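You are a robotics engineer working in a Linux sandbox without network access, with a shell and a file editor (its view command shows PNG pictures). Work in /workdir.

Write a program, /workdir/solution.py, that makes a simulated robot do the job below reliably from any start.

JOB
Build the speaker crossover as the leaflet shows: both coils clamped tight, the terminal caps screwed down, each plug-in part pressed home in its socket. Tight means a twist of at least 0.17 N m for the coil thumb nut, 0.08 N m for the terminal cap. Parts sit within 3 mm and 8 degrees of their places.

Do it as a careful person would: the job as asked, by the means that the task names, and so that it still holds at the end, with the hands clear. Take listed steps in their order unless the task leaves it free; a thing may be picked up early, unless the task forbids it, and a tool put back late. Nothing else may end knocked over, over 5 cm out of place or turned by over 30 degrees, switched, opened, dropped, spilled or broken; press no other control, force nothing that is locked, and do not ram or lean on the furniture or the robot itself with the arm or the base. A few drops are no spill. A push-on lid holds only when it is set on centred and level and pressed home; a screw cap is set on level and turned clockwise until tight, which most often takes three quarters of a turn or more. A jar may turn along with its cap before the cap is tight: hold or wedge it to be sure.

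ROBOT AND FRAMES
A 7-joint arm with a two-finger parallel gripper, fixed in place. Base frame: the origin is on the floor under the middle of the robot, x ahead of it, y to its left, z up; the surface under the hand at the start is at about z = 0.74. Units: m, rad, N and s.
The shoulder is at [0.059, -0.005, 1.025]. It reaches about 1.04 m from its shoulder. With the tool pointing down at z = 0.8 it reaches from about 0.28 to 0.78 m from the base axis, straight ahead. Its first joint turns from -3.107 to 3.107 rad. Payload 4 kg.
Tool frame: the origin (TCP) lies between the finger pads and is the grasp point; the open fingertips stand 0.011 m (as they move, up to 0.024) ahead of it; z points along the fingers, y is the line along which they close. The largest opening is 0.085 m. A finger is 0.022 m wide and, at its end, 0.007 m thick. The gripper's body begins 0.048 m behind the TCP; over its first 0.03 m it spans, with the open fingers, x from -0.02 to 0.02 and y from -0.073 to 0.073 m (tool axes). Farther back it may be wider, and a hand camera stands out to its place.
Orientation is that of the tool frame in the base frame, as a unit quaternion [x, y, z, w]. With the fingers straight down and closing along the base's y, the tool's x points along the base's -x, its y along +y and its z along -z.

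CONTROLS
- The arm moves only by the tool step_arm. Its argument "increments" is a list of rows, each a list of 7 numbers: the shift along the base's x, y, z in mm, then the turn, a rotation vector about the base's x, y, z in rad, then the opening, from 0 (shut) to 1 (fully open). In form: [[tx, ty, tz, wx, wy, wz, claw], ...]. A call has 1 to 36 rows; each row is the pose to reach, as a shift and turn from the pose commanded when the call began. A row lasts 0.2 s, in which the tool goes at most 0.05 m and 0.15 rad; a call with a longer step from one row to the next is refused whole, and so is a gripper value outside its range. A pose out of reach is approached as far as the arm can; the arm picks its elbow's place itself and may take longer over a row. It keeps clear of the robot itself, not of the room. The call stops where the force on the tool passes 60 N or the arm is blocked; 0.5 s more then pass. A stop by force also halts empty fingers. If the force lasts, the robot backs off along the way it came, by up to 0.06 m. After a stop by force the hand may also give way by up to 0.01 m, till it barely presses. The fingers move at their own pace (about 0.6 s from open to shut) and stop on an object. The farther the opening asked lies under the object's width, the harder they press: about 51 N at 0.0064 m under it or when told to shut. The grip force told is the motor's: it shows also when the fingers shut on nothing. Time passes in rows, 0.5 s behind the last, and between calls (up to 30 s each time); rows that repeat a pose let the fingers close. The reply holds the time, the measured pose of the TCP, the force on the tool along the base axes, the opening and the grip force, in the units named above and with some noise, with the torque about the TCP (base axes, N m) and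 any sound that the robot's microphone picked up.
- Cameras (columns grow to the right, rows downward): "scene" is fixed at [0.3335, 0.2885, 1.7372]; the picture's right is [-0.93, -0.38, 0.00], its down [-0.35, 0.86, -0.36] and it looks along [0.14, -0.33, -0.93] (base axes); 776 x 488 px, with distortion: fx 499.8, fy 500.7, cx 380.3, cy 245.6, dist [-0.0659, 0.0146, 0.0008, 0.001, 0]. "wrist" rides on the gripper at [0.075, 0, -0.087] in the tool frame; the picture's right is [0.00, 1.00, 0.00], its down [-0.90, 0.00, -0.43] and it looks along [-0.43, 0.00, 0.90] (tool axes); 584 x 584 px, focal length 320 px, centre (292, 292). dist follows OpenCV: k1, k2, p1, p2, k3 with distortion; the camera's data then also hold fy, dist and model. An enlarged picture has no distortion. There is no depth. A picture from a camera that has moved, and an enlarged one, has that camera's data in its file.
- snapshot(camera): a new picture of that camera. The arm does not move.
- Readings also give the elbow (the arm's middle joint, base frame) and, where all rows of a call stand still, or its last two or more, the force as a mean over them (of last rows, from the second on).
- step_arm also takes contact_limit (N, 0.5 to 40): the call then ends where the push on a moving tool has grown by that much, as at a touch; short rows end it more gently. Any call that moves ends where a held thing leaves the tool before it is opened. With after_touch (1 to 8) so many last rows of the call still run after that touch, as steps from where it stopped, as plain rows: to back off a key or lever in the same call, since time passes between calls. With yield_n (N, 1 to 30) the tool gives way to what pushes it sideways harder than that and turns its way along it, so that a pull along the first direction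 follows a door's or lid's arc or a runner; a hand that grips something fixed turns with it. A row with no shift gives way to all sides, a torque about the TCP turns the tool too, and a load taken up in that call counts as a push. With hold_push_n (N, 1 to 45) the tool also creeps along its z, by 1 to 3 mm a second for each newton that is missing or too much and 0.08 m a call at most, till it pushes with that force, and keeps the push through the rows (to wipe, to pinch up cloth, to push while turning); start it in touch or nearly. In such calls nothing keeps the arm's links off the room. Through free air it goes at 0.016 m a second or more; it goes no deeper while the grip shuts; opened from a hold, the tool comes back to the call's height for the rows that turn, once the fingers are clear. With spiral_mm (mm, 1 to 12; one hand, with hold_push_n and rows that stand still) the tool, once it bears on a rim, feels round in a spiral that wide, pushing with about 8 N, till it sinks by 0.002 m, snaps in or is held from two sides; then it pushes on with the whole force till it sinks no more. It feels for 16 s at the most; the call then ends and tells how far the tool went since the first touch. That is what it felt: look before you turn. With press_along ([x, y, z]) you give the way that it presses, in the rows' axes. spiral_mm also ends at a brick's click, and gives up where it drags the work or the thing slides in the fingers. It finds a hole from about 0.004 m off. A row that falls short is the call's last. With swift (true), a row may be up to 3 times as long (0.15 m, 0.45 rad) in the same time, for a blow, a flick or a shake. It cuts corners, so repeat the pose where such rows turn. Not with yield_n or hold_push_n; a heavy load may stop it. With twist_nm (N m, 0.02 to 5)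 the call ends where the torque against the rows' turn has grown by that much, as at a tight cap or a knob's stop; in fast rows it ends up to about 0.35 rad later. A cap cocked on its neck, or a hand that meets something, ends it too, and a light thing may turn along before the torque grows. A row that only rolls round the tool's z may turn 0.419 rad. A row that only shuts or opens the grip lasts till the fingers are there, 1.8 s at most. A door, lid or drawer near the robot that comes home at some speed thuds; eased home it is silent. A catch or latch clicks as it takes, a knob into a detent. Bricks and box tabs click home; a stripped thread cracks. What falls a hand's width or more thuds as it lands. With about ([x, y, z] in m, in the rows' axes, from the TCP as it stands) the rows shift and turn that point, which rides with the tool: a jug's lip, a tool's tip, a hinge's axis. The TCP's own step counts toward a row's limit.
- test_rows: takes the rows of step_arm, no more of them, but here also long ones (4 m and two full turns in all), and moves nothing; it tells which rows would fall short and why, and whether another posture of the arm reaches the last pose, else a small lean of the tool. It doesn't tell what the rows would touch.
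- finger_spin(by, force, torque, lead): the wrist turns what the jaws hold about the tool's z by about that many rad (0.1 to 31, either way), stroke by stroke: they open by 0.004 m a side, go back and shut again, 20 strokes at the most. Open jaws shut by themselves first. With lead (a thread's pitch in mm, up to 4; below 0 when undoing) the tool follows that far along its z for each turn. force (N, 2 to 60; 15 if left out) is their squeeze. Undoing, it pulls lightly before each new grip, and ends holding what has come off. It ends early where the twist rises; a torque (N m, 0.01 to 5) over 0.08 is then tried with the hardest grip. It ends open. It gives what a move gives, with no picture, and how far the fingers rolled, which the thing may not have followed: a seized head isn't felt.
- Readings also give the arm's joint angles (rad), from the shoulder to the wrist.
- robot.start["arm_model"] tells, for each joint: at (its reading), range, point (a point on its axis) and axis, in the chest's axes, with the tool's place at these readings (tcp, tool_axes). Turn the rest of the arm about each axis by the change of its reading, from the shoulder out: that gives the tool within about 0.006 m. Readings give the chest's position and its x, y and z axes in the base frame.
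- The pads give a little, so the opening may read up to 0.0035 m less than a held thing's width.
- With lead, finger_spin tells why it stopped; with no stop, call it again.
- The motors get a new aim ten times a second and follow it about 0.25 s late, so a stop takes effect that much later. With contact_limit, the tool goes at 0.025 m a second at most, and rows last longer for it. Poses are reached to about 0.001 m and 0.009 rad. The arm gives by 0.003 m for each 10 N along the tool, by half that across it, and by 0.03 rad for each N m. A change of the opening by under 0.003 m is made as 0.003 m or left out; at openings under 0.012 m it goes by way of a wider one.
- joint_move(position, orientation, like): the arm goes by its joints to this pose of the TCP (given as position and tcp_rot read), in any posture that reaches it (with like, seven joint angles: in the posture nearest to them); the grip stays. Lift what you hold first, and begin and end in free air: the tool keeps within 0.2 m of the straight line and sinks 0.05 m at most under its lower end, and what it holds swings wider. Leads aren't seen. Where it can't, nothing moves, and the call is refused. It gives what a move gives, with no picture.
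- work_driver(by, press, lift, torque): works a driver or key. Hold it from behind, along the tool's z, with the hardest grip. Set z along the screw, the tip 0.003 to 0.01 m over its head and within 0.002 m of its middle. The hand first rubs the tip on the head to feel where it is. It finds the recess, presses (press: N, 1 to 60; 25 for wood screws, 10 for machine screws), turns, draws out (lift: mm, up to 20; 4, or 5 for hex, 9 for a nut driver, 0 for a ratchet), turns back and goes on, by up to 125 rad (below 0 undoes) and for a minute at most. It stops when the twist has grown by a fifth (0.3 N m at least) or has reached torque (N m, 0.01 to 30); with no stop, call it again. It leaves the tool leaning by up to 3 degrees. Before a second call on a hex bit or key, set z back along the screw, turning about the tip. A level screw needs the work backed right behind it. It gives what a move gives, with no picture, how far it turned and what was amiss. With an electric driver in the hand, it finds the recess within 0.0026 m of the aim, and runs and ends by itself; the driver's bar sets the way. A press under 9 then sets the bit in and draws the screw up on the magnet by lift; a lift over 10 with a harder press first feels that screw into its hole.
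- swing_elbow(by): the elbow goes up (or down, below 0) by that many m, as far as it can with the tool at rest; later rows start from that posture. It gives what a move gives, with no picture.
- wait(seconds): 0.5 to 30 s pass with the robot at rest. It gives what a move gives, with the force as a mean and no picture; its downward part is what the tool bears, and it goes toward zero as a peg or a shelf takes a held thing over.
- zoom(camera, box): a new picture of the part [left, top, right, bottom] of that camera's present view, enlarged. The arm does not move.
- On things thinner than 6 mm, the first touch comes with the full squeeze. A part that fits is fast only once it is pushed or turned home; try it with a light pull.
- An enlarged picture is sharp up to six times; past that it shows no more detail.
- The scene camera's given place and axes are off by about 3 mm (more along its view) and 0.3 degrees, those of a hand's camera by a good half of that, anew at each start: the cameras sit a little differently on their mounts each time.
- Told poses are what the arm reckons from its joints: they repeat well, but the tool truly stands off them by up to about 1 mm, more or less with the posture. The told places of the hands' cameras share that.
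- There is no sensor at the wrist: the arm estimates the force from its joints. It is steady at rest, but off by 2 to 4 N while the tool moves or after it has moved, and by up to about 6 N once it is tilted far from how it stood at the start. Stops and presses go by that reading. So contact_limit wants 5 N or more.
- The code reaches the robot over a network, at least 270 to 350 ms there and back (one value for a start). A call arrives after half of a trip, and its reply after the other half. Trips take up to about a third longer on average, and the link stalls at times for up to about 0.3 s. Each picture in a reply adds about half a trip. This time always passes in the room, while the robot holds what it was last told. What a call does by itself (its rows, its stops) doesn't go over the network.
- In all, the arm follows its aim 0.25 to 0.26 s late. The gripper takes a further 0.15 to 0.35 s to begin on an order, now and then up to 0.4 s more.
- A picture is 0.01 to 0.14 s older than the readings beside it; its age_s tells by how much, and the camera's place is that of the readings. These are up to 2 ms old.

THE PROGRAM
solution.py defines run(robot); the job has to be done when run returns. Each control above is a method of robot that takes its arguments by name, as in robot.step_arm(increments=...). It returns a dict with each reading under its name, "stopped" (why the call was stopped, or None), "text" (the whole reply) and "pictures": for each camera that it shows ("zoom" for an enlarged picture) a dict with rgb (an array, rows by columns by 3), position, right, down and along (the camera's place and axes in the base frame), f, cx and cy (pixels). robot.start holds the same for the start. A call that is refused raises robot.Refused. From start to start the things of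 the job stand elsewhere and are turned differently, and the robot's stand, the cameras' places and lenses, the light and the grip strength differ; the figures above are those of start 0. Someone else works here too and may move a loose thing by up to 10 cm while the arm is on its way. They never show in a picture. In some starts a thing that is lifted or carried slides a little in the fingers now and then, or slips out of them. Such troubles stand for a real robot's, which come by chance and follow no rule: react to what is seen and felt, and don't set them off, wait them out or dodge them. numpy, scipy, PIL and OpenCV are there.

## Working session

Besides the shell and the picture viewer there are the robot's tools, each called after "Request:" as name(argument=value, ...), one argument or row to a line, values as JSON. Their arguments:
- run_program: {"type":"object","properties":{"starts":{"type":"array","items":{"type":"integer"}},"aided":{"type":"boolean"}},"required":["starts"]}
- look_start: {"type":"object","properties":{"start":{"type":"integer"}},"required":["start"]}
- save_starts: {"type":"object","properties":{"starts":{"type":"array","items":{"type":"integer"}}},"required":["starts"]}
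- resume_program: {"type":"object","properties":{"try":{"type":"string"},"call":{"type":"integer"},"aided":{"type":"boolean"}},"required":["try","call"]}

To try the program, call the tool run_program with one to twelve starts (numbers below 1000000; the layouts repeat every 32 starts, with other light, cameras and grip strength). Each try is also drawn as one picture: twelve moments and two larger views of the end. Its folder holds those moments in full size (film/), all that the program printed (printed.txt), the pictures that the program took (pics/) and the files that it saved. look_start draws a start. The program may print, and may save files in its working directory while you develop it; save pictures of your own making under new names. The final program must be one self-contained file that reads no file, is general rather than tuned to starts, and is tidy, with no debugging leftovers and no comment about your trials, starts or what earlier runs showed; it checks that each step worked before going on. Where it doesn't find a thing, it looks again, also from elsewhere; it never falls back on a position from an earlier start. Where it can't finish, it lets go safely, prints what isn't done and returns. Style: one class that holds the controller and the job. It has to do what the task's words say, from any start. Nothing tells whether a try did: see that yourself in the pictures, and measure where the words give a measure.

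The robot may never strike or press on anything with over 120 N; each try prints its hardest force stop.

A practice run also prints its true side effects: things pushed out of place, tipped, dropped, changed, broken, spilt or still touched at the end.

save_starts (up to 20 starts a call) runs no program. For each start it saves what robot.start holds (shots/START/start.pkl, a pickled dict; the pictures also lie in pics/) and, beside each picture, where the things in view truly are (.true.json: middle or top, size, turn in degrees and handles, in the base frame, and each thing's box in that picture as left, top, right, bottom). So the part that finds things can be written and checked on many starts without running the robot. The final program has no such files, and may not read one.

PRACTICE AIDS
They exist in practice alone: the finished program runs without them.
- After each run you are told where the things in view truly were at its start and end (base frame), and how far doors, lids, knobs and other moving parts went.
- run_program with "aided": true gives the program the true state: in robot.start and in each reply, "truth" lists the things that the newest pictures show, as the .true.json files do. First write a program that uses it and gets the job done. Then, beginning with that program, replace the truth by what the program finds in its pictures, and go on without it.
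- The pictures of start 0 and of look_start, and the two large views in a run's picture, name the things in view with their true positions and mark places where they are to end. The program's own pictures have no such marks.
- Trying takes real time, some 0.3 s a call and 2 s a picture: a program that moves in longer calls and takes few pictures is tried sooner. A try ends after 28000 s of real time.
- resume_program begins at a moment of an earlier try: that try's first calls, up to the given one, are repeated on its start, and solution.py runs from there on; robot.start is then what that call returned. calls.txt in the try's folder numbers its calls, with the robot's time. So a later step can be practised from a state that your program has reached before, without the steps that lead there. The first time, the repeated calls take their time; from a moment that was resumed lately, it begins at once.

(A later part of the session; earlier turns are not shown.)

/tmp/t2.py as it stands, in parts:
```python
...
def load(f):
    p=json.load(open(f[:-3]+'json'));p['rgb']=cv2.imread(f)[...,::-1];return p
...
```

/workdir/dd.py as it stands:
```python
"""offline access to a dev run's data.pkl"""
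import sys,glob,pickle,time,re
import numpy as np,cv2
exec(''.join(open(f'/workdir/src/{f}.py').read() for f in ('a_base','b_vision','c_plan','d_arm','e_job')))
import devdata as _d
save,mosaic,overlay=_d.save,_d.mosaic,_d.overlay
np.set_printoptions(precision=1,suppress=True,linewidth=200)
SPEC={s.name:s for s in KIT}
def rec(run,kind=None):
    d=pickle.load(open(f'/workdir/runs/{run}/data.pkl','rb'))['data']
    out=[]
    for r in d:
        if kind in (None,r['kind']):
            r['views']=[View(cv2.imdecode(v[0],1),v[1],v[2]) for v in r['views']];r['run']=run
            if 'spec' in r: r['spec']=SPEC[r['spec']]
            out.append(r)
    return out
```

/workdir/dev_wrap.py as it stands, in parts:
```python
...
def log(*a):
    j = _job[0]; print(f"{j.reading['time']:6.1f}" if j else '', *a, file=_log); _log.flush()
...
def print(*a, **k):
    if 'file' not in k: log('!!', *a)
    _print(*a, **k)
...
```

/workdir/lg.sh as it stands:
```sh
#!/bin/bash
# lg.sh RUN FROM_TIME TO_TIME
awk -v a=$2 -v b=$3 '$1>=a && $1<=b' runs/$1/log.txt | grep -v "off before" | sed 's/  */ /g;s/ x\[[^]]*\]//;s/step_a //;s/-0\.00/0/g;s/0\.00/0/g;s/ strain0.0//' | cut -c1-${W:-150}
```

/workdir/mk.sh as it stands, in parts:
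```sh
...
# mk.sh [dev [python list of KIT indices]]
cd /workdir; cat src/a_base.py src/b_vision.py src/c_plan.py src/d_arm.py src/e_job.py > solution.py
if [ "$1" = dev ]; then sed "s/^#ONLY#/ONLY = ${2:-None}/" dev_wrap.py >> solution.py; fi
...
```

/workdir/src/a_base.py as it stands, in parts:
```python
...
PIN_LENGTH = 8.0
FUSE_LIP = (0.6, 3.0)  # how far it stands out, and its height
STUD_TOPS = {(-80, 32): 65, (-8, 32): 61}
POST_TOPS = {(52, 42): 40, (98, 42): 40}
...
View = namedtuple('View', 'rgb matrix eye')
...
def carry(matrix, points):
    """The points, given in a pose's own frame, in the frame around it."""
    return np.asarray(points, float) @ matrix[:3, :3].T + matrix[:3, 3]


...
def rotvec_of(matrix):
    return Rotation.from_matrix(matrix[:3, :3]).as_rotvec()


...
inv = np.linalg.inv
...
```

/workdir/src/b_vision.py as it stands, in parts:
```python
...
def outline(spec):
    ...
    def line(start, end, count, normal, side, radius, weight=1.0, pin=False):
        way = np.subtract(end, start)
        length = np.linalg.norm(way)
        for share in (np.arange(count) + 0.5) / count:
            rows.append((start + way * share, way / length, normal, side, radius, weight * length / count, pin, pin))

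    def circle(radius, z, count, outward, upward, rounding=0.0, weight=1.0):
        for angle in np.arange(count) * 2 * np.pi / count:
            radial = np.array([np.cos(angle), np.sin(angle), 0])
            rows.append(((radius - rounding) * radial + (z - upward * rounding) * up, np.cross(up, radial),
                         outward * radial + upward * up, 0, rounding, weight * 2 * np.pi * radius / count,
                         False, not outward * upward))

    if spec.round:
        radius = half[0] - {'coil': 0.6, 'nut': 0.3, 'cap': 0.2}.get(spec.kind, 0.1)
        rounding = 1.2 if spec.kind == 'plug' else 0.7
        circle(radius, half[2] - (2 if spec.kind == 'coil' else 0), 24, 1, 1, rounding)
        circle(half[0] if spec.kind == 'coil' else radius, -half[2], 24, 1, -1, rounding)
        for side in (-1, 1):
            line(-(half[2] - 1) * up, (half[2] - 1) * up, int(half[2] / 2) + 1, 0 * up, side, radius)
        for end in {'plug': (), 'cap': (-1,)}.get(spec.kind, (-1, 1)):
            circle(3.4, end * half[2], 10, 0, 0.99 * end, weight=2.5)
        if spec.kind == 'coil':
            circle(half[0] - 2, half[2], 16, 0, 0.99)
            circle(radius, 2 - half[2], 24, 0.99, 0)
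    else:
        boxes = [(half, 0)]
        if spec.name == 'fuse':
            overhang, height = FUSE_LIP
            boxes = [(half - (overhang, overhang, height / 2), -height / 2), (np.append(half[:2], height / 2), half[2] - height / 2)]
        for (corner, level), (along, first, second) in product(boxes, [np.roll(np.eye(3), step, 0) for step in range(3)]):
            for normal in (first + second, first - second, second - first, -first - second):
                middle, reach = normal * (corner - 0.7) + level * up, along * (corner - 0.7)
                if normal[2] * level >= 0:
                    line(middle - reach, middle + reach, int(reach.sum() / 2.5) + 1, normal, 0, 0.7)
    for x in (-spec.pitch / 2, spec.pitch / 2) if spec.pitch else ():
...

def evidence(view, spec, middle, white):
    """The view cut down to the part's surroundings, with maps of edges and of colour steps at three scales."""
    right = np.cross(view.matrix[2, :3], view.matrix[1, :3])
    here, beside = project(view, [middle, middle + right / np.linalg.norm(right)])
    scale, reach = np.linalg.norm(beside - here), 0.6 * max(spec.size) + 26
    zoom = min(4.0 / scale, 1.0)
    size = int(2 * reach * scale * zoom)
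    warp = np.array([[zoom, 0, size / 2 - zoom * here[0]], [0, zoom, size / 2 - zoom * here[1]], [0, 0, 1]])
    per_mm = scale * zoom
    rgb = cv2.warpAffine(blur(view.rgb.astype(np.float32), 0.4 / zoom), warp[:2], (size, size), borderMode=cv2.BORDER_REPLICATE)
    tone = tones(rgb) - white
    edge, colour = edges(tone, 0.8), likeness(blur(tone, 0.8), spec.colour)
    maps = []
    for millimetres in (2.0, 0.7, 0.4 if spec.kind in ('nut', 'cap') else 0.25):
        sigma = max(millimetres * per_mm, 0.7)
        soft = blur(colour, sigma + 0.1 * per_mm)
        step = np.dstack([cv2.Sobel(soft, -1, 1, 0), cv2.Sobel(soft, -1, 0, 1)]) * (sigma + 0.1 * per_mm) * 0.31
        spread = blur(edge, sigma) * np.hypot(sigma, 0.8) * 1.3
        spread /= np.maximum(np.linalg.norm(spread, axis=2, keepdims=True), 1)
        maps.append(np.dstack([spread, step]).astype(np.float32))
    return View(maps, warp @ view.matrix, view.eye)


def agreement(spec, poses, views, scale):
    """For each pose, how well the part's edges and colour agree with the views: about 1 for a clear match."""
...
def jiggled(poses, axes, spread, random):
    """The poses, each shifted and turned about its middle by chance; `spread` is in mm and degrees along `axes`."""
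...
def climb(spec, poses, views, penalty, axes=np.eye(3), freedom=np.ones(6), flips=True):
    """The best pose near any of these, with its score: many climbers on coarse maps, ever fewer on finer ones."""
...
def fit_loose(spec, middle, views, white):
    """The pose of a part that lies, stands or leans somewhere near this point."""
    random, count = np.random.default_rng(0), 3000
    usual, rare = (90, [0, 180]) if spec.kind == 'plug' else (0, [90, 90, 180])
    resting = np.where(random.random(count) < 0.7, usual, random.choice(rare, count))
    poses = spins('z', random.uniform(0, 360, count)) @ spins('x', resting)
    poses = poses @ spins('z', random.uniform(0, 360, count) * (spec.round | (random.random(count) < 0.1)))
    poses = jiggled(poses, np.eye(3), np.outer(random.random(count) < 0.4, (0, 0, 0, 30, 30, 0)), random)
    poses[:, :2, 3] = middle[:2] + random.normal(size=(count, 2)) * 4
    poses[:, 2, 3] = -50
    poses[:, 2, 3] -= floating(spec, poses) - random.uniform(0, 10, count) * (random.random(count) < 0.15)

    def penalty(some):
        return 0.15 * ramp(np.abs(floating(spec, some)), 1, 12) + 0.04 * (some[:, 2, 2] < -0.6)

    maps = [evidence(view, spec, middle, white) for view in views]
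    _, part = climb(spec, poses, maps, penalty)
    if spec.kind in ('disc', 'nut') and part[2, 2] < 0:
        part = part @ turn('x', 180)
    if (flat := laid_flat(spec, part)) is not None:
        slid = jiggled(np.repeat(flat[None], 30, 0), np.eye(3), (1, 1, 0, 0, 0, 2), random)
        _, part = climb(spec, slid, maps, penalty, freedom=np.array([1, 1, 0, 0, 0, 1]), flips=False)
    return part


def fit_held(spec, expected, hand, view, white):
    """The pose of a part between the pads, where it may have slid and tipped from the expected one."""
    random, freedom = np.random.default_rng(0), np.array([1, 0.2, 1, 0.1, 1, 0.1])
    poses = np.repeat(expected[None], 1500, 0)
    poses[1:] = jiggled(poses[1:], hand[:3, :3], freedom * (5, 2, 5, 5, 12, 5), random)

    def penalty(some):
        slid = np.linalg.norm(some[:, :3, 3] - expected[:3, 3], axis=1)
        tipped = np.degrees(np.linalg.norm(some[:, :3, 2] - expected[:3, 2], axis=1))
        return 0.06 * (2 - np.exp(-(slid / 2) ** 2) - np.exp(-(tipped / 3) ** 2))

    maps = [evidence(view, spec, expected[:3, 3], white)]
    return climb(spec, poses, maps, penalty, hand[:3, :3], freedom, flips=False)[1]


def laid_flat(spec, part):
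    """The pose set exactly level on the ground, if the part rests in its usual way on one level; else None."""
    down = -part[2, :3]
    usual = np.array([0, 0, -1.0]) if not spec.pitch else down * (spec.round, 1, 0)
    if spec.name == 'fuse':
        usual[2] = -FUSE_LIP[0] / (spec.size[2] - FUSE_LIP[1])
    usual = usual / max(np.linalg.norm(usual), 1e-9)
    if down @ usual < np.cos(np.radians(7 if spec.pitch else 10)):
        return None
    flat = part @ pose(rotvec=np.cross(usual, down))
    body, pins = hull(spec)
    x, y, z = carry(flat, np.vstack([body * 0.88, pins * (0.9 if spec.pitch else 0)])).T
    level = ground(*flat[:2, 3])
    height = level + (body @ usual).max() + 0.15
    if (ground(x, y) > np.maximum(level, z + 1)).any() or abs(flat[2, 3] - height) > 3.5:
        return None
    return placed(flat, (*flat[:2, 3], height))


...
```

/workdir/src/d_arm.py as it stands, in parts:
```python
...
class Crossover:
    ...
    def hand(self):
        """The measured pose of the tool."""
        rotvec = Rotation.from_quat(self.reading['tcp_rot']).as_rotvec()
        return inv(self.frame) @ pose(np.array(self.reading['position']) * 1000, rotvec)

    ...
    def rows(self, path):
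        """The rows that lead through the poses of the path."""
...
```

```bash
cd /workdir; ./lg.sh 022_start3 60 135; ./lg.sh 020_start3 2520 2586 | grep -v short; for s in 0 9; do grep -E "PECK|held" runs/022_start$s/log.txt | sed 's/  */ /g' | awk '/PECK/{printf "(%s,%s)%s%s,%s ", $4,$5,$9",",$10,$11; next}{print "\n"$0}'; done; grep -B3 "cannot change" runs/022_start9/log.txt | cut -c1-260
```

```text
 77.5 found 0[-265 44] 1[-243 133] 2[-312 -146] 3[-215 -244] 4[-312 -205] 5[-236 -49] 6[-112 -120] 7[-131 -164] 8[244 -127] 9[315 -113] 10[97 -208] 11
 109.4 seen [244.6 -125.9 31.2] z[0 0 1.00] [0.80 0.72] err[0.2 -0.6 0.9] tilt0
 109.4 grip [250.9 -108.3 47.2] z[-0.23 -0.67 -0.71] lean45 open14 direct=False
 117.0 #63 10 [251.5 -108.3 46.3] F[-1 -1 0] w40.4 g0 
 118.4 #64 [250.8 -107.7 47.6] F[-0 -1 3] w26.0 g35 
 120.4 #65 set_down white resistor
 123.7 #67 [60.2 -65.1 140.5] F[-1 -1 0] w19.6 g0 row 9: the held thing left the tool 
 123.7 !! white resistor: the arm was stopped on its way
 123.7 #67 free_hand white resistor
 125.3 #68 survey 
2529.2 #1216 finger 20 20 0.14 1 [98.3 41.5 57.0] F[-1 -0 -0] w27.6 g0 the twist at the wrist rose to the torque asked for {'fingers rolled': 3.822, '
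2534.8 #1220 7 [98.6 41.2 71.0] F[-3 1 3] w0.0 g35 row 6: TOUCH 
2534.8 proud -0.11
2536.0 #1221 install white resistor
2542.3 seen [249.5 -97.1 14.5] z[-0.06 1.00 0] [0.72 0.77] flat err[-0.4 -0.7 0.5] tilt90
2542.3 grip [249.6 -99.1 37.0] z[0 0 -1.00] lean0 open14 direct=False
2550.2 #1230 10 [249.4 -99.3 36.6] F[-2 -0 2] w40.4 g0 
2552.1 #1231 [249.9 -99.7 36.5] F[-1 -1 1] w26.0 g35 
2553.5 #1232 set_down white resistor
2560.9 #1235 7 [-110.6 -181.7 36.3] F[-1 -0 3] w26.0 g35 row 7: TOUCH 
2562.3 #1236 [-110.7 -181.6 36.3] F[-0 -0 2] w38.0 g0 
2570.4 seen [-109.5 -179.6 14.5] z[0.50 0.87 0] [0.72 0.75] flat err[-0.0 -0.1 0.5] tilt90
2570.4 grip [-102.7 -167.8 33.9] z[-0.43 -0.75 -0.50] lean60 open14 direct=True
2580.0 #1246 10 [-102.5 -167.6 33.6] F[-2 -1 2] w40.4 g0 
2581.6 #1247 [-102.3 -167.4 33.9] F[-2 -1 2] w26.0 g35 
2582.9 #1248 mount white resistor

 115.8 held d [0.2 -0.0 -0.2] rot [-1.3 -0.0 -0.1] sc0.00/0.00 err[0.0 0.1 -0.3] tilt0/1
(0,0)[0.0,-0.1,-1.6] (0,-0.7)[0.0,-0.1,-1.4] (0,0.7)[0.4,0.5,-1.6] (0,-1.4)[-0.1,-0.8,-1.4] (0,1.4)[0.2,1.8,0.0] (0,-2.1)[0.1,-2.5,-1.3] (0,2.1)[0.3,2.6,0.2] (0,-3)[-0.3,-3.1,-1.5] (0,3)[0.1,3.5,-0.2] (-0.7,0)[-0.7,0.2,0.0] (0.7,0)[0.3,0.4,0.3] (-1.4,0)[-1.0,0.1,-0.1] (1.4,0)[1.1,0.2,-0.1] (0,0)[-0.1,0.0,0.1] 
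 190.9 held d [0.4 0.4 -0.5] rot [6.4 -0.2 0.5] sc0.00/0.00 err[0.5 -0.1 -0.1] tilt9/7

 267.2 held d [0.1 -0.4 -0.0] rot [-0.7 0.3 -0.9] sc0.56/0.52 err[0.1 -0.3 -0.5] tilt1/1
(0,0)[-0.7,0.3,-2.3] (0,-0.7)[0.0,-0.8,-2.2] (0,0.7)[0.3,0.4,-2.5] (0,-1.4)[-0.3,-0.8,-2.6] (0,1.4)[0.0,0.8,-2.5] (0,-2.1)[0.3,-2.3,-0.5] (0,2.1)[0.3,1.4,-2.3] (0,-3)[0.0,-2.8,-0.9] (0,3)[-0.4,2.4,-2.9] (-0.7,3)[-1.1,2.7,-2.7] (0.7,3)[0.3,3.1,-2.7] (-1.4,3)[-1.4,3.2,-2.2] (1.4,3)[0.7,3.3,-2.4] (0,3)[0.1,3.2,-3.0] 
 343.5 held d [0.4 -0.8 1.4] rot [-0.1 0.0 -0.7] sc0.63/0.13 err[0.5 0.2 0.3] tilt8/0

 417.0 held d [1.3 2.2 -1.4] rot [1.1 -0.3 9.8] sc0.20/0.14 err[1.0 1.9 -1.2] tilt1/1
(0,0)[0.3,0.1,0.7] (0,-0.7)[-0.3,0.2,0.6] (0,0.7)[-0.1,0.6,0.9] (0,-1.4)[-0.2,-0.6,0.5] (0,1.4)[-0.3,1.6,0.2] (0,-2.1)[0.4,-2.0,-0.0] (0,2.1)[-0.4,1.3,0.3] (0,-3)[-0.5,-2.8,-0.2] (0,3)[-0.2,2.5,-0.0] (-0.7,-3)[-0.6,-2.8,-0.3] (0.7,-3)[0.5,-2.3,-0.1] (-1.4,-3)[-2.0,-3.4,-0.3] (1.4,-3)[1.5,-2.3,-0.3] (0,-3)[-0.3,-2.6,-0.0] 
 491.0 held d [2.5 4.6 -2.7] rot [-10.1 5.5 -1.5] sc0.31/0.15 err[2.7 4.9 -2.7] tilt7/11

 122.0 held d [0.1 0.3 -0.4] rot [0.4 -0.1 -0.3] sc0.00/0.00 err[-0.1 0.2 -0.6] tilt0/1
(0,0)[0.1,0.4,-0.7] (0,-0.7)[0.1,-0.2,-1.2] (0,0.7)[-0.0,1.4,-0.9] (0,-1.4)[0.1,-1.6,-0.0] (0,1.4)[-0.1,1.5,-0.8] (0,-2.1)[-0.3,-2.1,-0.0] (0,2.1)[-0.4,1.6,-0.4] (0,-3)[-0.2,-3.2,0.1] (0,3)[0.5,2.9,-0.3] (-0.7,-0.7)[-0.8,-1.0,0.1] (0.7,-0.7)[0.4,-0.8,0.1] (-1.4,-0.7)[-1.2,-0.5,0.2] (1.4,-0.7)[1.6,-1.0,-0.0] (0,-0.7)[-0.2,-0.5,-0.0] 
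 198.7 held d [0.1 0.8 -0.4] rot [-0.7 -0.2 -1.4] sc0.00/0.00 err[0.5 1.1 -0.8] tilt8/1

 286.7 held d [0.1 0.3 -0.3] rot [-0.1 0.1 -0.1] sc0.69/0.60 err[0.4 0.0 -0.4] tilt88/88

 323.0 held d [-0.3 0.4 -0.7] rot [-0.6 0.1 -0.1] sc0.69/0.56 err[-0.1 0.2 -0.1] tilt88/88

 358.9 held d [0.2 -0.1 0.2] rot [-1.5 -0.3 -1.4] sc0.45/0.32 err[-0.1 0.3 -0.2] tilt1/1
(0,0)[-0.5,0.8,-1.2] (0,-0.7)[0.1,-0.0,-0.8] (0,0.7)[-0.4,0.6,-1.1] (0,-1.4)[-0.4,-1.9,0.2] (0,1.4)[-0.1,1.5,-0.8] (0,-2.1)[-0.2,-2.1,-0.1] (0,2.1)[0.5,1.8,-0.2] (0,-3)[-0.5,-2.8,-0.1] (0,3)[-0.1,2.9,-1.4] (-0.7,3)[-0.9,3.4,-1.3] (0.7,3)[0.3,3.0,-1.2] (-1.4,3)[-1.7,3.2,-1.1] (1.4,3)[1.3,3.1,-1.2] (0,3)[-0.3,3.1,-1.6] 
 436.2 held d [-0.0 -0.8 0.7] rot [0.1 0.1 -0.8] sc0.50/0.23 err[-0.9 0.2 0.2] tilt6/0

 493.7 held d [0.4 0.1 0.3] rot [-0.3 0.4 -26.6] sc0.34/0.29 err[0.7 -0.2 -0.1] tilt0/0
(0,0)[-0.2,0.6,-0.6] (0,-0.7)[-0.1,-0.4,-0.8] (0,0.7)[0.5,1.7,-0.6] (0,-1.4)[-0.3,-0.8,-1.2] (0,1.4)[-0.3,2.5,-0.8] (0,-2.1)[0.1,-1.9,-1.4] (0,2.1)[-0.2,2.5,-1.0] (0,-3)[0.2,-2.8,-1.5] (0,3)[-0.1,3.9,-1.5] (-0.7,-3)[-1.1,-3.0,-1.9] (0.7,-3)[0.5,-3.0,-2.4] (-1.4,-3)[-1.6,-3.1,-2.3] (1.4,-3)[1.5,-2.6,-2.5] (0,-3)[-0.6,-3.5,-2.5] 
 572.4 held d [-0.1 4.8 0.3] rot [0.3 -0.2 -0.4] sc0.49/0.24 err[0.1 6.6 -2.3] tilt15/0
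 280.9    short would fall short: row 3, 4, 5, 6, 7, 8, 9, 10, 11, 12, 13, 14, 15, 16, 17, 18, 19, 20, 21, 32, 33 (row 3: joint 5, 7 at its end (1 is at the shoulder); short by
 280.9 #155 unwind 
 284.6    REFUSED joint_move it found no way there; nothing moved
 284.6 !! fuse: the arm cannot change its posture
--
 317.2    short would fall short: row 3, 4, 5, 6, 7, 8, 9, 10, 11, 12, 13, 14, 15, 16, 17, 18, 19, 20, 21, 32, 33 (row 3: joint 5, 7 at its end (1 is at the shoulder); short by
 317.2 #179 unwind 
 320.9    REFUSED joint_move it found no way there; nothing moved
 320.9 !! fuse: the arm cannot change its posture
```

View /workdir/runs/022_start3/film.png

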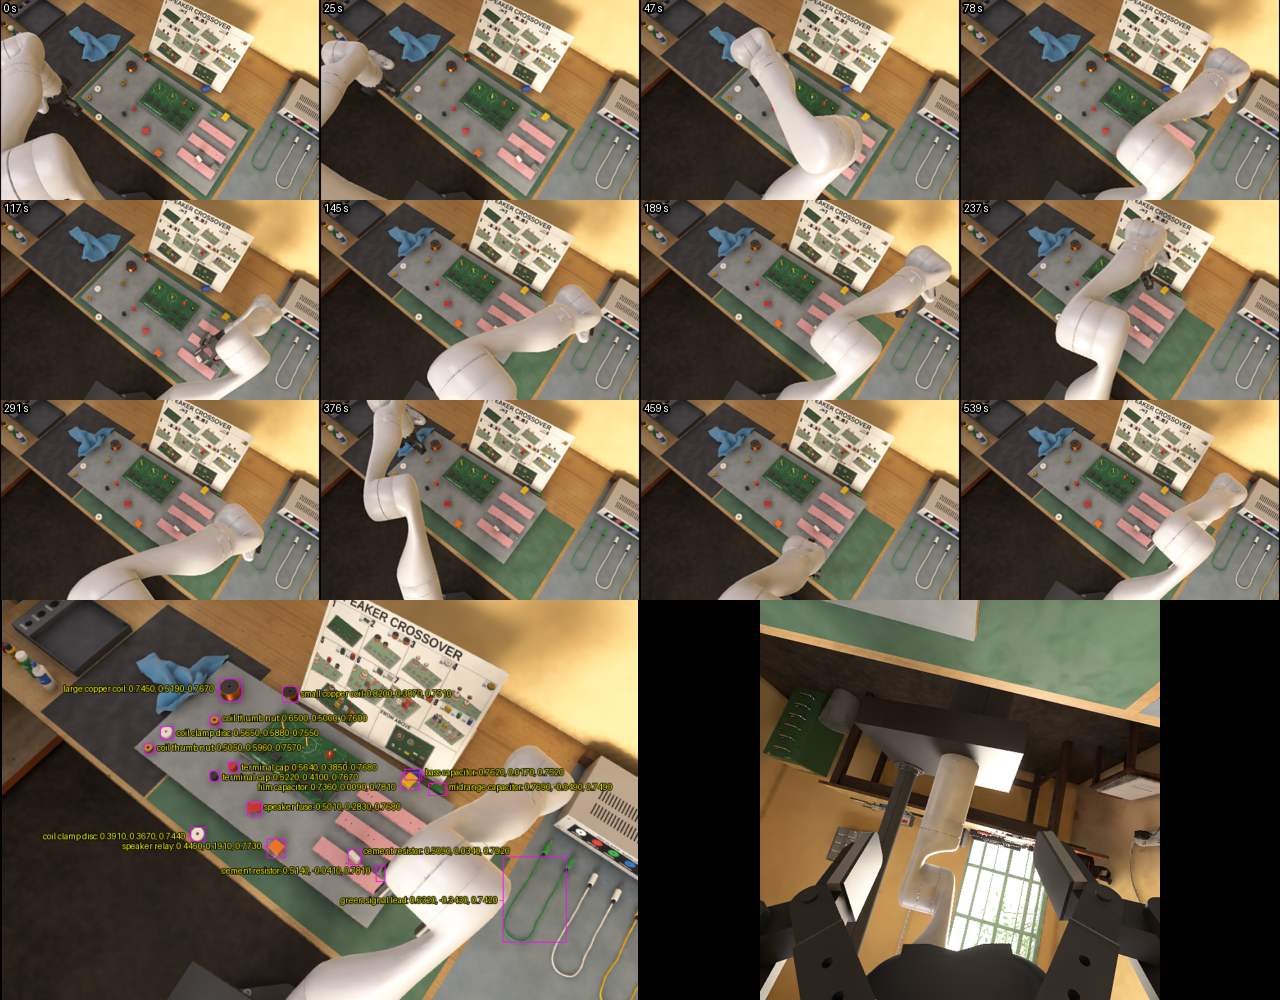

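```bash
cd /workdir; grep found runs/020_start3/log.txt | sed 's/.*\(8\[[^]]*\]\) \(9\[[^]]*\]\).*/\1 \2/' | head -12 | tr '\n' ';'; echo; ./lg.sh 020_start3 2612 2670 | grep -v short | head -8; cat > /tmp/v2.py <<'E'
import sys;sys.path.insert(0,'/workdir')
from dd import *
R=rec('022_start3','loose')
R=[R[0],R[-1]]
ims=sum(([cv2.resize(v.rgb,(400,400)) for v in r['views']] for r in R),[])
S=rec('022_start3','survey')[0]
ims.append(mosaic(S['views'],np.arange(150,350,.5),np.arange(30,-170,-.5),19))
ims.append(mosaic(rec('020_start3','survey')[0]['views'],np.arange(150,350,.5),np.arange(30,-170,-.5),19))
save(ims,3)
E
OMP_NUM_THREADS=1 python /tmp/v2.py
```

```text
8[244 -128] 9[315 -115];8[250 -98] 9[315 -114];8[250 -98] 9[315 -114];8[250 -98] 9[315 -114];2921.1   found 12[237 103] 13[186 81] 14[89 169] missing ['fuse'];2921.1 !! fuse: it was not found;2967.3   found 12[237 104] 13[186 81] 14[89 169] missing ['fuse'];2967.3 !! fuse: it was not found;3016.3   found 11[92 -43] 12[237 103] 13[186 81] 14[89 169] missing [];3073.5   found 11[93 -42] 12[237 104] 13[186 82] 14[89 170] missing [];3129.3   found 12[237 104] 13[186 82] 14[89 170] missing ['fuse'];3129.3 !! fuse: it was not found;
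2612.0 #1264 7 [47.9 -15.1 78.2] F[-1 0 1] w0.0 g36 row 6: TOUCH 
2612.0 proud -0.21
2613.2 #1265 install grey resistor
2621.6 seen [314.9 -113.8 14.5] z[-1.00 0.08 0] [0.50 0.49] flat err[-0.4 -0.2 0.5] tilt90
2621.6 grip [318.9 -113.8 34.0] z[0 0 -1.00] lean0 open6 direct=False
2632.4 #1274 10 [319.3 -113.7 34.5] F[0 0 3] w38.8 g0 
2634.1 #1275 [319.1 -114.0 34.3] F[0 -0 3] w32.0 g26 
2635.5 #1276 set_down grey resistor
```

View /workdir/pics/a.png

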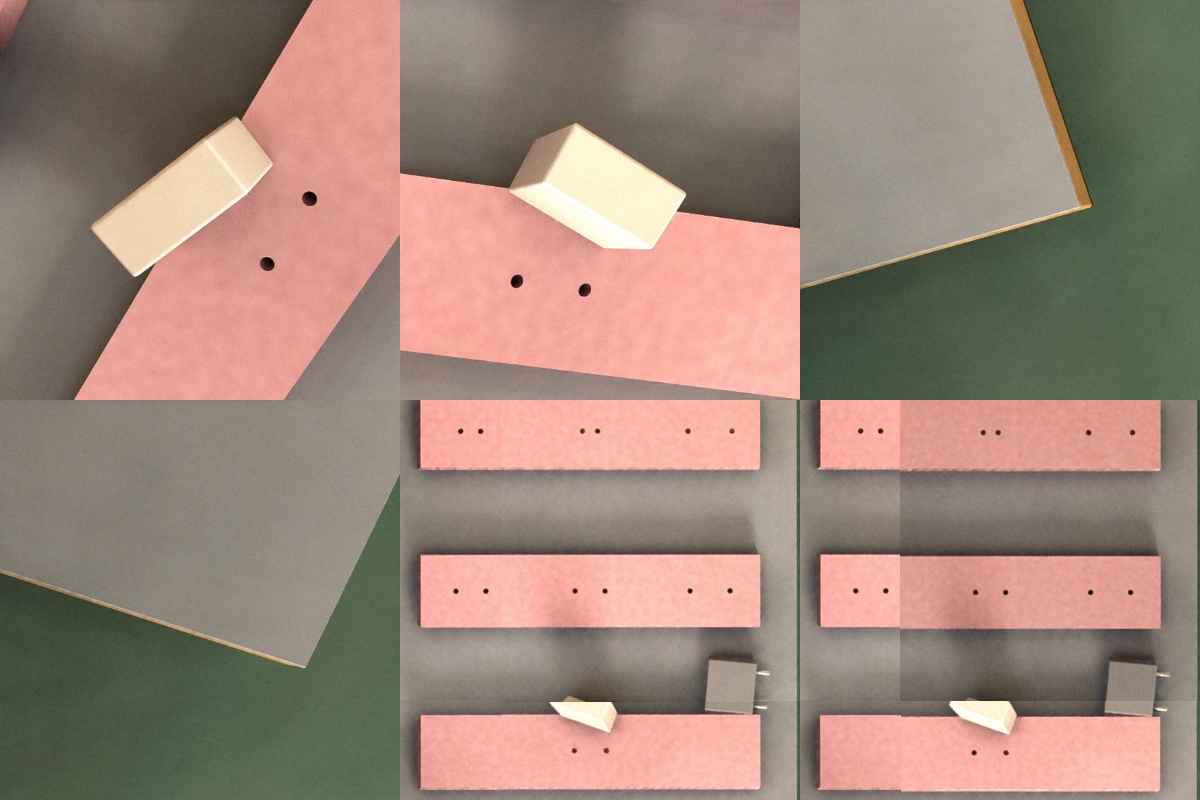

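```bash
cd /workdir; grep -h -B14 -E "step_a (40|45) \[" runs/019*/log.txt runs/020*/log.txt | grep -E "step_a (8|25|40) |proud|after" | sed 's/  */ /g;s/the tool went since the first touch//' | cut -c1-190 | head -36; cat > /tmp/v2.py <<'E'
import sys;sys.path.insert(0,'/workdir')
from dd import *
R=rec('022_start9','pins')+rec('022_start0','pins')
save([cv2.resize(r['views'][0].rgb,(360,360))[::-1,::-1] for r in R],4)
E
OMP_NUM_THREADS=1 python /tmp/v2.py
```

```text
 121.7 #64 step_a 8 [47.2 4.9 60.9] F[4 -0 4] w26.0 g39 row 4: TOUCH 
 139.0 #65 step_a 25 4 [0, 0, -1] [47.1 4.7 57.8] F[5 -4 11] w26.0 g39 {'': [-0.0001, 0.0, -0.003]}
 148.2 proud 3.76
 151.0 #72 step_a 40 [48.8 -15.2 77.4] F[-10 1 40] w0.0 g40 {'heard': 'snap'}
 282.1 #144 step_a 8 [91.4 -34.0 62.7] F[2 -2 4] w29.6 g43 row 4: TOUCH 
 299.6 #145 step_a 25 4 [0, 0, -1] [91.2 -37.7 61.8] F[3 -8 9] w29.6 g43 {'': [-0.0037, 0.0008, -0.0005]}
 305.6 #150 step_a 8 [90.3 -35.1 62.5] F[-0 0 2] w29.6 g42 row 4: TOUCH 
 313.9 #151 step_a 25 4 [0, 0, -1] [92.7 -35.3 59.8] F[1 1 -2] w29.6 g42 row 5: it sank and bears again, or is held from two sides {'': [-0.0009, -0.0024, -0.0022]}
 323.0 proud 4.51
 325.8 #158 step_a 40 [92.3 -51.5 75.1] F[-8 1 40] w0.0 g34 {'heard': 'snap'}
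1491.3 #550 step_a 8 [47.9 3.4 63.5] F[-0 1 2] w25.9 g40 row 3: TOUCH 
1491.3 off before [-0.7 -0.3 11.9] after [-0.6 -0.1 9.0]
1508.7 #551 step_a 25 4 [0, 0, -1] [48.0 3.4 60.5] F[-1 -4 7] w25.9 g39 {'': [0.0002, 0.0, -0.0028]}
1509.8 off before [0.0 0.0 2.0] after [-0.2 0.1 1.7]
1518.4 off before [-0.2 0.1 23.0] after [-0.3 0.7 9.1]
1518.4 proud 4.10
1521.4 #558 step_a 40 [48.8 -14.3 77.9] F[-12 -1 41] w0.0 g40 {'heard': 'snap'}
1556.7 #581 step_a 8 [47.8 -34.1 62.8] F[1 0 2] w25.9 g40 row 4: TOUCH 
1556.7 off before [0.1 0.3 12.7] after [0.1 0.1 8.6]
1574.1 #582 step_a 25 4 [0, 0, -1] [48.2 -34.7 60.3] F[10 -2 6] w25.9 g40 {'': [-0.001, 0.0002, -0.002]}
1575.2 off before [0.0 0.0 2.0] after [-0.1 -0.2 1.9]
1583.4 off before [-0.2 -0.4 23.1] after [-0.5 0.7 8.8]
1583.4 proud 3.80
1586.3 #589 step_a 40 [47.8 -53.2 77.7] F[-9 0 40] w0.0 g41 {'heard': 'snap'}
1664.2 #630 step_a 8 [91.9 3.0 61.5] F[-1 1 2] w28.1 g38 row 4: TOUCH 
1664.2 off before [-0.5 0.4 12.5] after [-0.4 -1.1 8.3]
1672.0 #631 step_a 25 4 [0, 0, -1] [91.7 1.8 59.6] F[-0 1 -3] w28.1 g38 row 5: it sank and bears again, or is held from two sides {'': [-0.0013, 0.0004, -0.0018]}
1673.1 off before [0.0 0.0 2.0] after [0.0 0.0 2.0]
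1680.8 off before [0.3 0.4 22.8] after [-0.4 0.6 9.2]
1680.8 proud 4.20
1682.5 #638 step_a 40 [92.0 -13.4 78.9] F[2 -0 0] w0.0 g41 row 5: the force on the tool passed its limit at 60 N (the readings are from after the stop) {'heard': 'snap', 'stops so far': '1, 
2751.3 #1342 step_a 8 [92.4 -35.1 60.6] F[-3 0 4] w28.0 g35 row 4: TOUCH 
2751.3 off before [0.7 -0.2 12.4] after [0.7 0.0 8.8]
2768.9 #1343 step_a 25 4 [0, 0, -1] [92.5 -39.6 54.0] F[1 1 3] w28.0 g35 row 5: it sank and bears again, or is held from two sides {'': [-0.0044, 0.0003, -0.0062]}
2769.9 off before [0.0 0.0 2.0] after [0.0 -0.1 1.9]
2779.7 off before [-0.3 -0.5 22.2] after [-0.1 0.1 9.7]
```

View /workdir/pics/a.png

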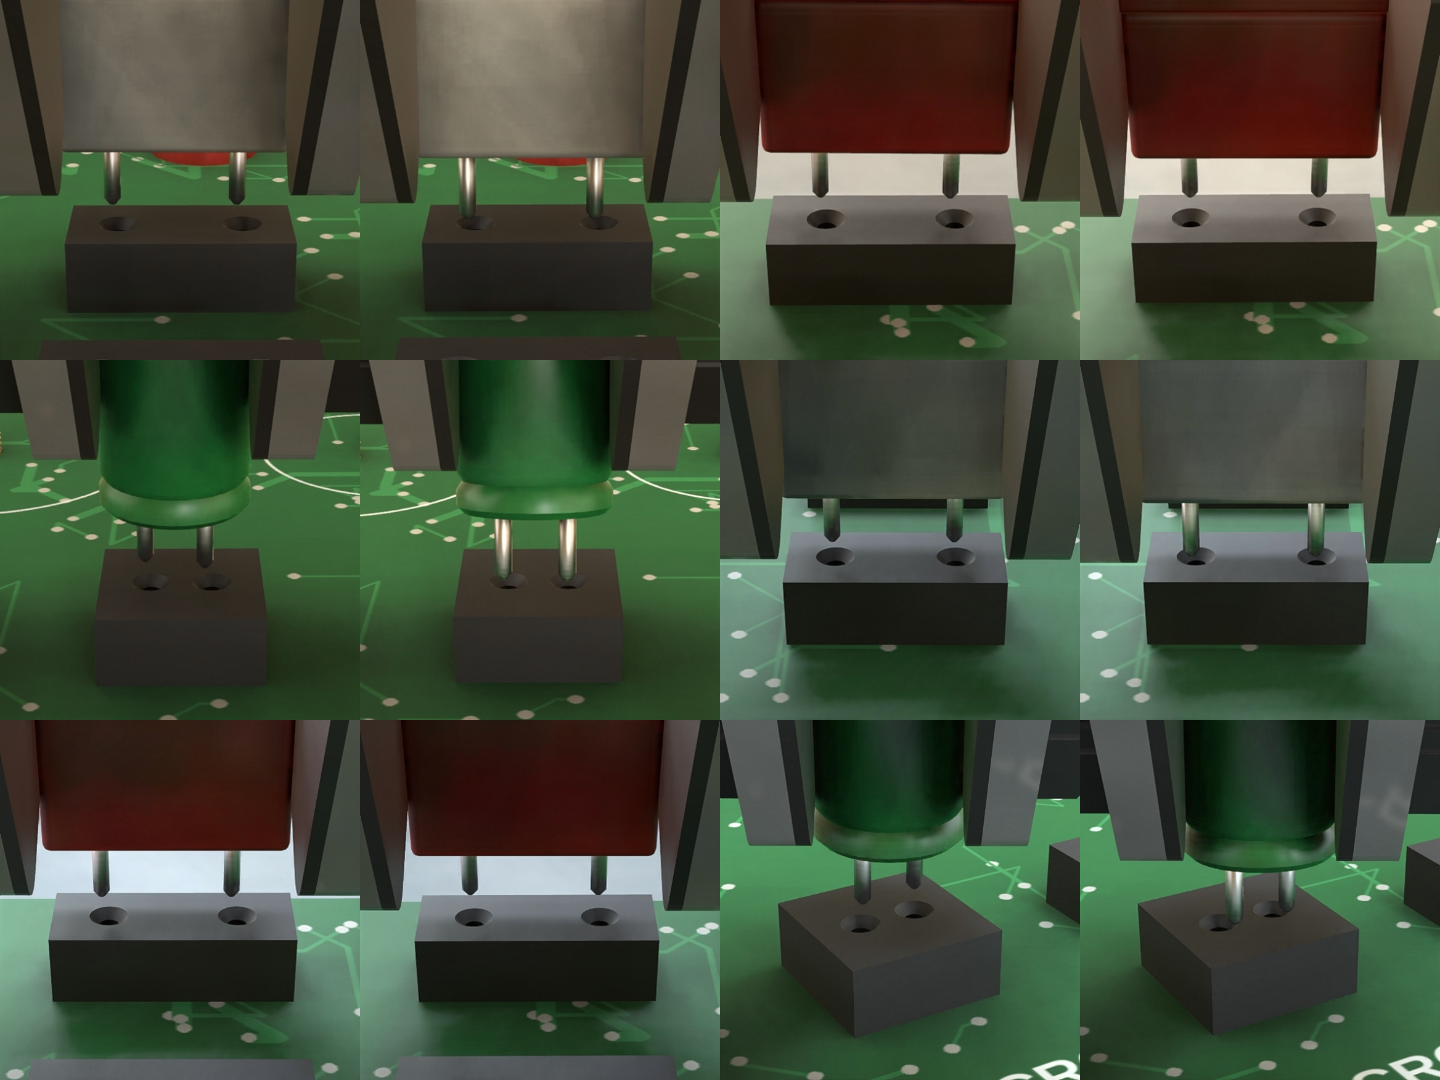

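```bash
cd /workdir
python - <<'E'
p='src/b_vision.py'; s=open(p).read()
s=s.replace("""        circle(radius, half[2] - (2 if spec.kind == 'coil' else 0), 24, 1, 1, rounding)
        circle(half[0] if spec.kind == 'coil' else radius, -half[2], 24, 1, -1, rounding)
        for side in (-1, 1):
            line(-(half[2] - 1) * up, (half[2] - 1) * up, int(half[2] / 2) + 1, 0 * up, side, radius)
""","""        bottom = -half[2] + (NUT_COLLAR[1] if spec.kind == 'nut' else 0)
        circle(radius, half[2] - (2 if spec.kind == 'coil' else 0), 24, 1, 1, rounding)
        circle(half[0] if spec.kind == 'coil' else radius, bottom, 24, 1, -1, rounding)
        for side in (-1, 1):
            line((bottom + 1) * up, (half[2] - 1) * up, int(half[2] / 2) + 1, 0 * up, side, radius)
""")
s=s.replace("""            circle(radius, 2 - half[2], 24, 0.99, 0)
""","""            circle(radius, 2 - half[2], 24, 0.99, 0)
        if spec.kind == 'nut':
            circle(NUT_COLLAR[0] - 0.7, -half[2], 16, 0, -0.99, weight=1.5)
""")
s=s.replace("""        for side in (-1, 1):
            line(np.array([x, 0, -half[2] - 0.5]), (x, 0, -half[2] - PIN_LENGTH + 1.5), 4, 0 * up, side, 0.75, 1.5, True)
""","""        tip = np.array([x, 0, -half[2] - PIN_LENGTH])
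        for side in (-1, 1):
            line(tip + up, tip + (PIN_LENGTH - 0.5) * up, 4, 0 * up, side, 0.9, 1.4, True)
            for radial in side * np.eye(3)[:2]:
                line(tip + 0.3 * radial, tip + up + radial, 1, 0 * up, 0, 0, 2, True)
""")
s=s.replace("if spec.kind in ('disc', 'nut') and part[2, 2] < 0:","if spec.kind == 'disc' and part[2, 2] < 0:")
open(p,'w').write(s)
p='src/a_base.py'; s=open(p).read()
s=s.replace("STUD_TOPS = ","NUT_COLLAR = (6.5, 3.0)  # its radius and height, under the knurled head\nSTUD_TOPS = ",1)
open(p,'w').write(s)
E
cat > /tmp/h1.py <<'E'
import sys;sys.path.insert(0,'/workdir')
from dd import *
runs=[f'020_start{s}' for s in (0,3,9,15)]+['022_start0','022_start9']
R=sum((rec(r,'held') for r in runs),[])
pickle.dump([{k:(v.name if k=='spec' else [tuple(x) for x in v] if k=='views' else v) for k,v in r.items()} for r in R],open('/tmp/held.pkl','wb'))
sel={}
for r in R: sel.setdefault(r['spec'].size,r)
ims=[]
for r in list(sel.values())+[x for x in R if x['spec'].kind=='nut'][3:4]+[x for x in R if x['spec'].name[:3]=='mid'][2:3]:
    T=fit_held(r['spec'],r['expected'],r['hand'],r['views'][0],r['white'])
    ims.append(overlay(r['views'][0],r['spec'],T,size=380,txt=f"{(T-r['expected'])[:3,3]} {np.degrees(rotvec_of(T@inv(r['expected'])))}"))
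save(ims,4)
E
OMP_NUM_THREADS=1 python /tmp/h1.py
```

```text
(no output)
```

View /workdir/pics/a.png

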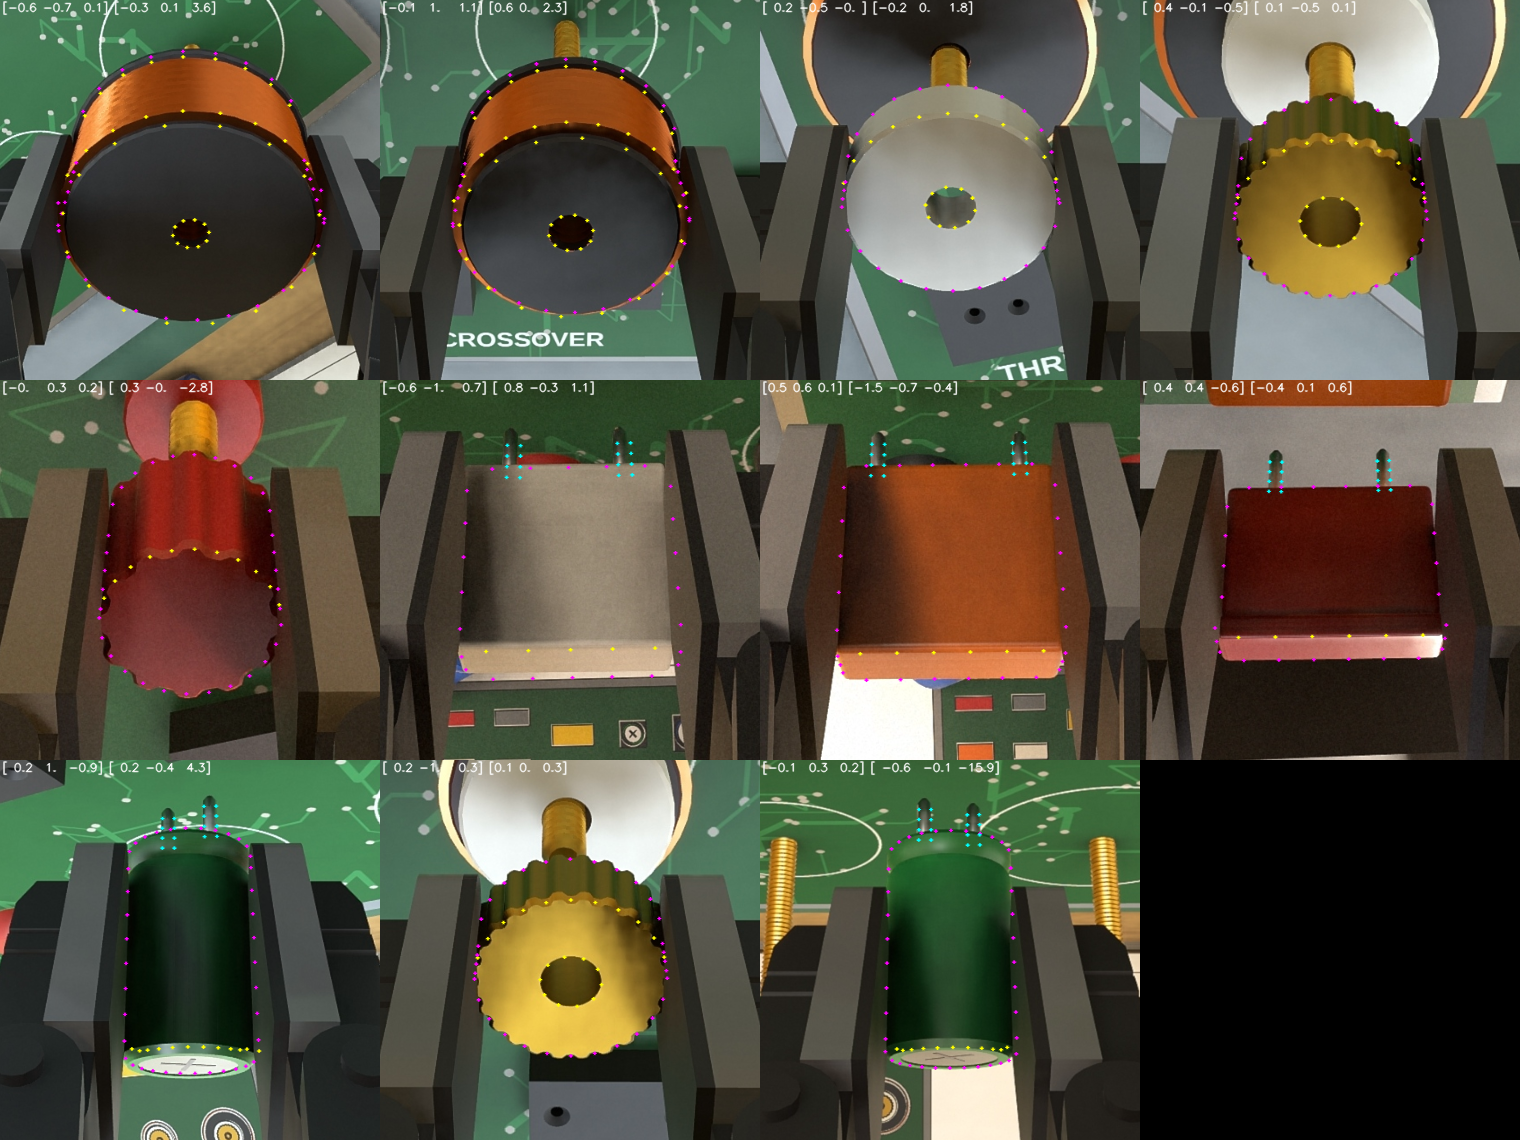

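```bash
cd /workdir; python - <<'E'
p='src/b_vision.py'; s=open(p).read()
a=s.index("def fit_held("); b=s.index("def laid_flat(")
s=s[:a]+'''def fit_held(spec, expected, hand, view, white):
    """The pose of a part between the pads, where it may have slid and tipped from the expected one.
    One view tells little of depth, so a level shift along the line of sight counts as unlikely."""
    random, freedom = np.random.default_rng(0), np.array([1, 0.2, 1, 0.1, 1, 0.1])
    poses = np.repeat(expected[None], 1500, 0)
    poses[1:] = jiggled(poses[1:], hand[:3, :3], freedom * (4, 2, 4, 5, 12, 5), random)
    sight = (expected[:3, 3] - view.eye) * (1, 1, 0) / np.linalg.norm(expected[:3, 3] - view.eye)

    def penalty(some):
        slid = some[:, :3, 3] - expected[:3, 3]
        tipped = np.degrees(np.linalg.norm(some[:, :3, 2] - expected[:3, 2], axis=1))
        return 0.1 * np.hypot(slid @ sight, 0.7) - 0.04 * np.exp(-(slid ** 2).sum(1) / 4) - 0.02 * np.exp(-(tipped / 3) ** 2)

    maps = [evidence(view, spec, expected[:3, 3], white, 7.0)]
    return climb(spec, poses, maps, penalty, hand[:3, :3], freedom, flips=False)[1]


'''+s[b:]
s=s.replace("def evidence(view, spec, middle, white):","def evidence(view, spec, middle, white, most_per_mm=4.0):").replace("min(4.0 / scale, 1.0)","min(most_per_mm / scale, 1.0)")
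open(p,'w').write(s)
E
cat > /tmp/h2.py <<'E'
import sys;sys.path.insert(0,'/workdir')
from dd import *
R=pickle.load(open('/tmp/held.pkl','rb'));out={}
for r in R:
    sp=SPEC[r['spec']];v=View(*r['views'][0])
    T=fit_held(sp,r['expected'],r['hand'],v,r['white'])
    e=carry(T,(0,0,-4*bool(sp.pitch)))-r['truth']['P'];t=np.degrees(np.arccos(min(T[2,2],1)));tt=r['truth']['tilt']
    if tt>170: continue
    out.setdefault(sp.kind,[]).append([*e,t-tt])
    if tt>2 or abs(t-tt)>2 or np.abs(e[:2]).max()>1.3: print(r['run'],r['n'],sp.name,e,round(t,1),tt,(T-r['expected'])[:3,3])
for k,v in out.items(): print(k,len(v),np.mean(v,0),np.std(v,0))
E
OMP_NUM_THREADS=1 python /tmp/h2.py
```

```text
020_start9 1318 fuse [ 0.5  1.1 -1.1] 8.4 0 [-0.3  0.5  0.1]
020_start9 1400 fuse [ 0.3 -1.4  0.6] 9.3 3 [ 0.1  0.1 -1.5]
020_start9 1475 fuse [ 0.2 -2.1 -0.1] 9.0 3 [-0.1  0.1 -1.9]
022_start0 109 white resistor [ 0.5 -0.5 -0.2] 6.2 9 [ 0.4  0.  -0.6]
022_start0 193 fuse [0.5 0.3 0.5] 9.4 8 [ 0.3 -0.1  1.5]
022_start0 276 midrange capacitor [ 0.5  0.3 -0.4] 10.7 7 [ 0.3  0.  -0.5]
022_start9 110 white resistor [ 0.3 -0.2 -0.2] 7.5 8 [-0.2  0.   0.2]
022_start9 159 fuse [ 0.4  0.2 -0.7] 88.4 88 [ 0.1  0.4 -0.6]
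022_start9 183 fuse [-0.   0.3 -0.3] 88.0 88 [-0.3  0.4 -0.8]
022_start9 249 fuse [-0.9  0.1  0.2] 7.7 6 [-0.  -0.4  0.7]
022_start9 318 midrange capacitor [ 0.1  0.4 -1.5] 24.8 15 [-0.   0.3  0.8]
coil 9 [-0.3  0.5  1.2  0.2] [0.3 0.5 0.6 0.3]
disc 8 [ 0.1 -0.1  0.2  0.5] [0.3 0.4 0.7 0.5]
nut 13 [-0.  -0.2  0.3  0.5] [0.3 0.4 0.4 0.5]
cap 6 [ 0.1 -0.   0.1  0.5] [0.4 0.3 0.2 0.2]
plug 33 [ 0.  -0.1 -0.1  1.4] [0.4 0.6 0.5 2.6]
```

```bash
cd /workdir; cat > /tmp/h3.py <<'E'
import sys;sys.path.insert(0,'/workdir')
from dd import *
R=pickle.load(open('/tmp/held.pkl','rb'));ims=[]
for r in R:
  if r['run']=='020_start9' and r['n'] in (1318,1400):
    sp=SPEC[r['spec']];v=View(*r['views'][0])
    T=fit_held(sp,r['expected'],r['hand'],v,r['white'])
    m=[evidence(v,sp,T[:3,3],r['white'],7.)]
    for X in (r['expected'],T): ims.append(overlay(v,sp,X,size=380,txt=f"{agreement(sp,X[None],m,2)[0]:.2f} {X[:3,2]*57}"))
save(ims,4)
E
OMP_NUM_THREADS=1 python /tmp/h3.py; ./lg.sh 020_start9 3005 3030 | grep -v short
```

```text
3014.8 #1394 10 [60.1 -153.4 36.6] F[-1 -2 2] w44.0 g0 
3017.1 #1395 [60.3 -153.3 37.0] F[-2 -2 1] w28.8 g30 
3018.6 #1396 mount fuse
3029.2 held d [-0.1 5.2 -3.1] rot [-0.8 0.1 0.5] sc0.48/0.13 err[0.1 4.3 -1.1] tilt3/1
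```

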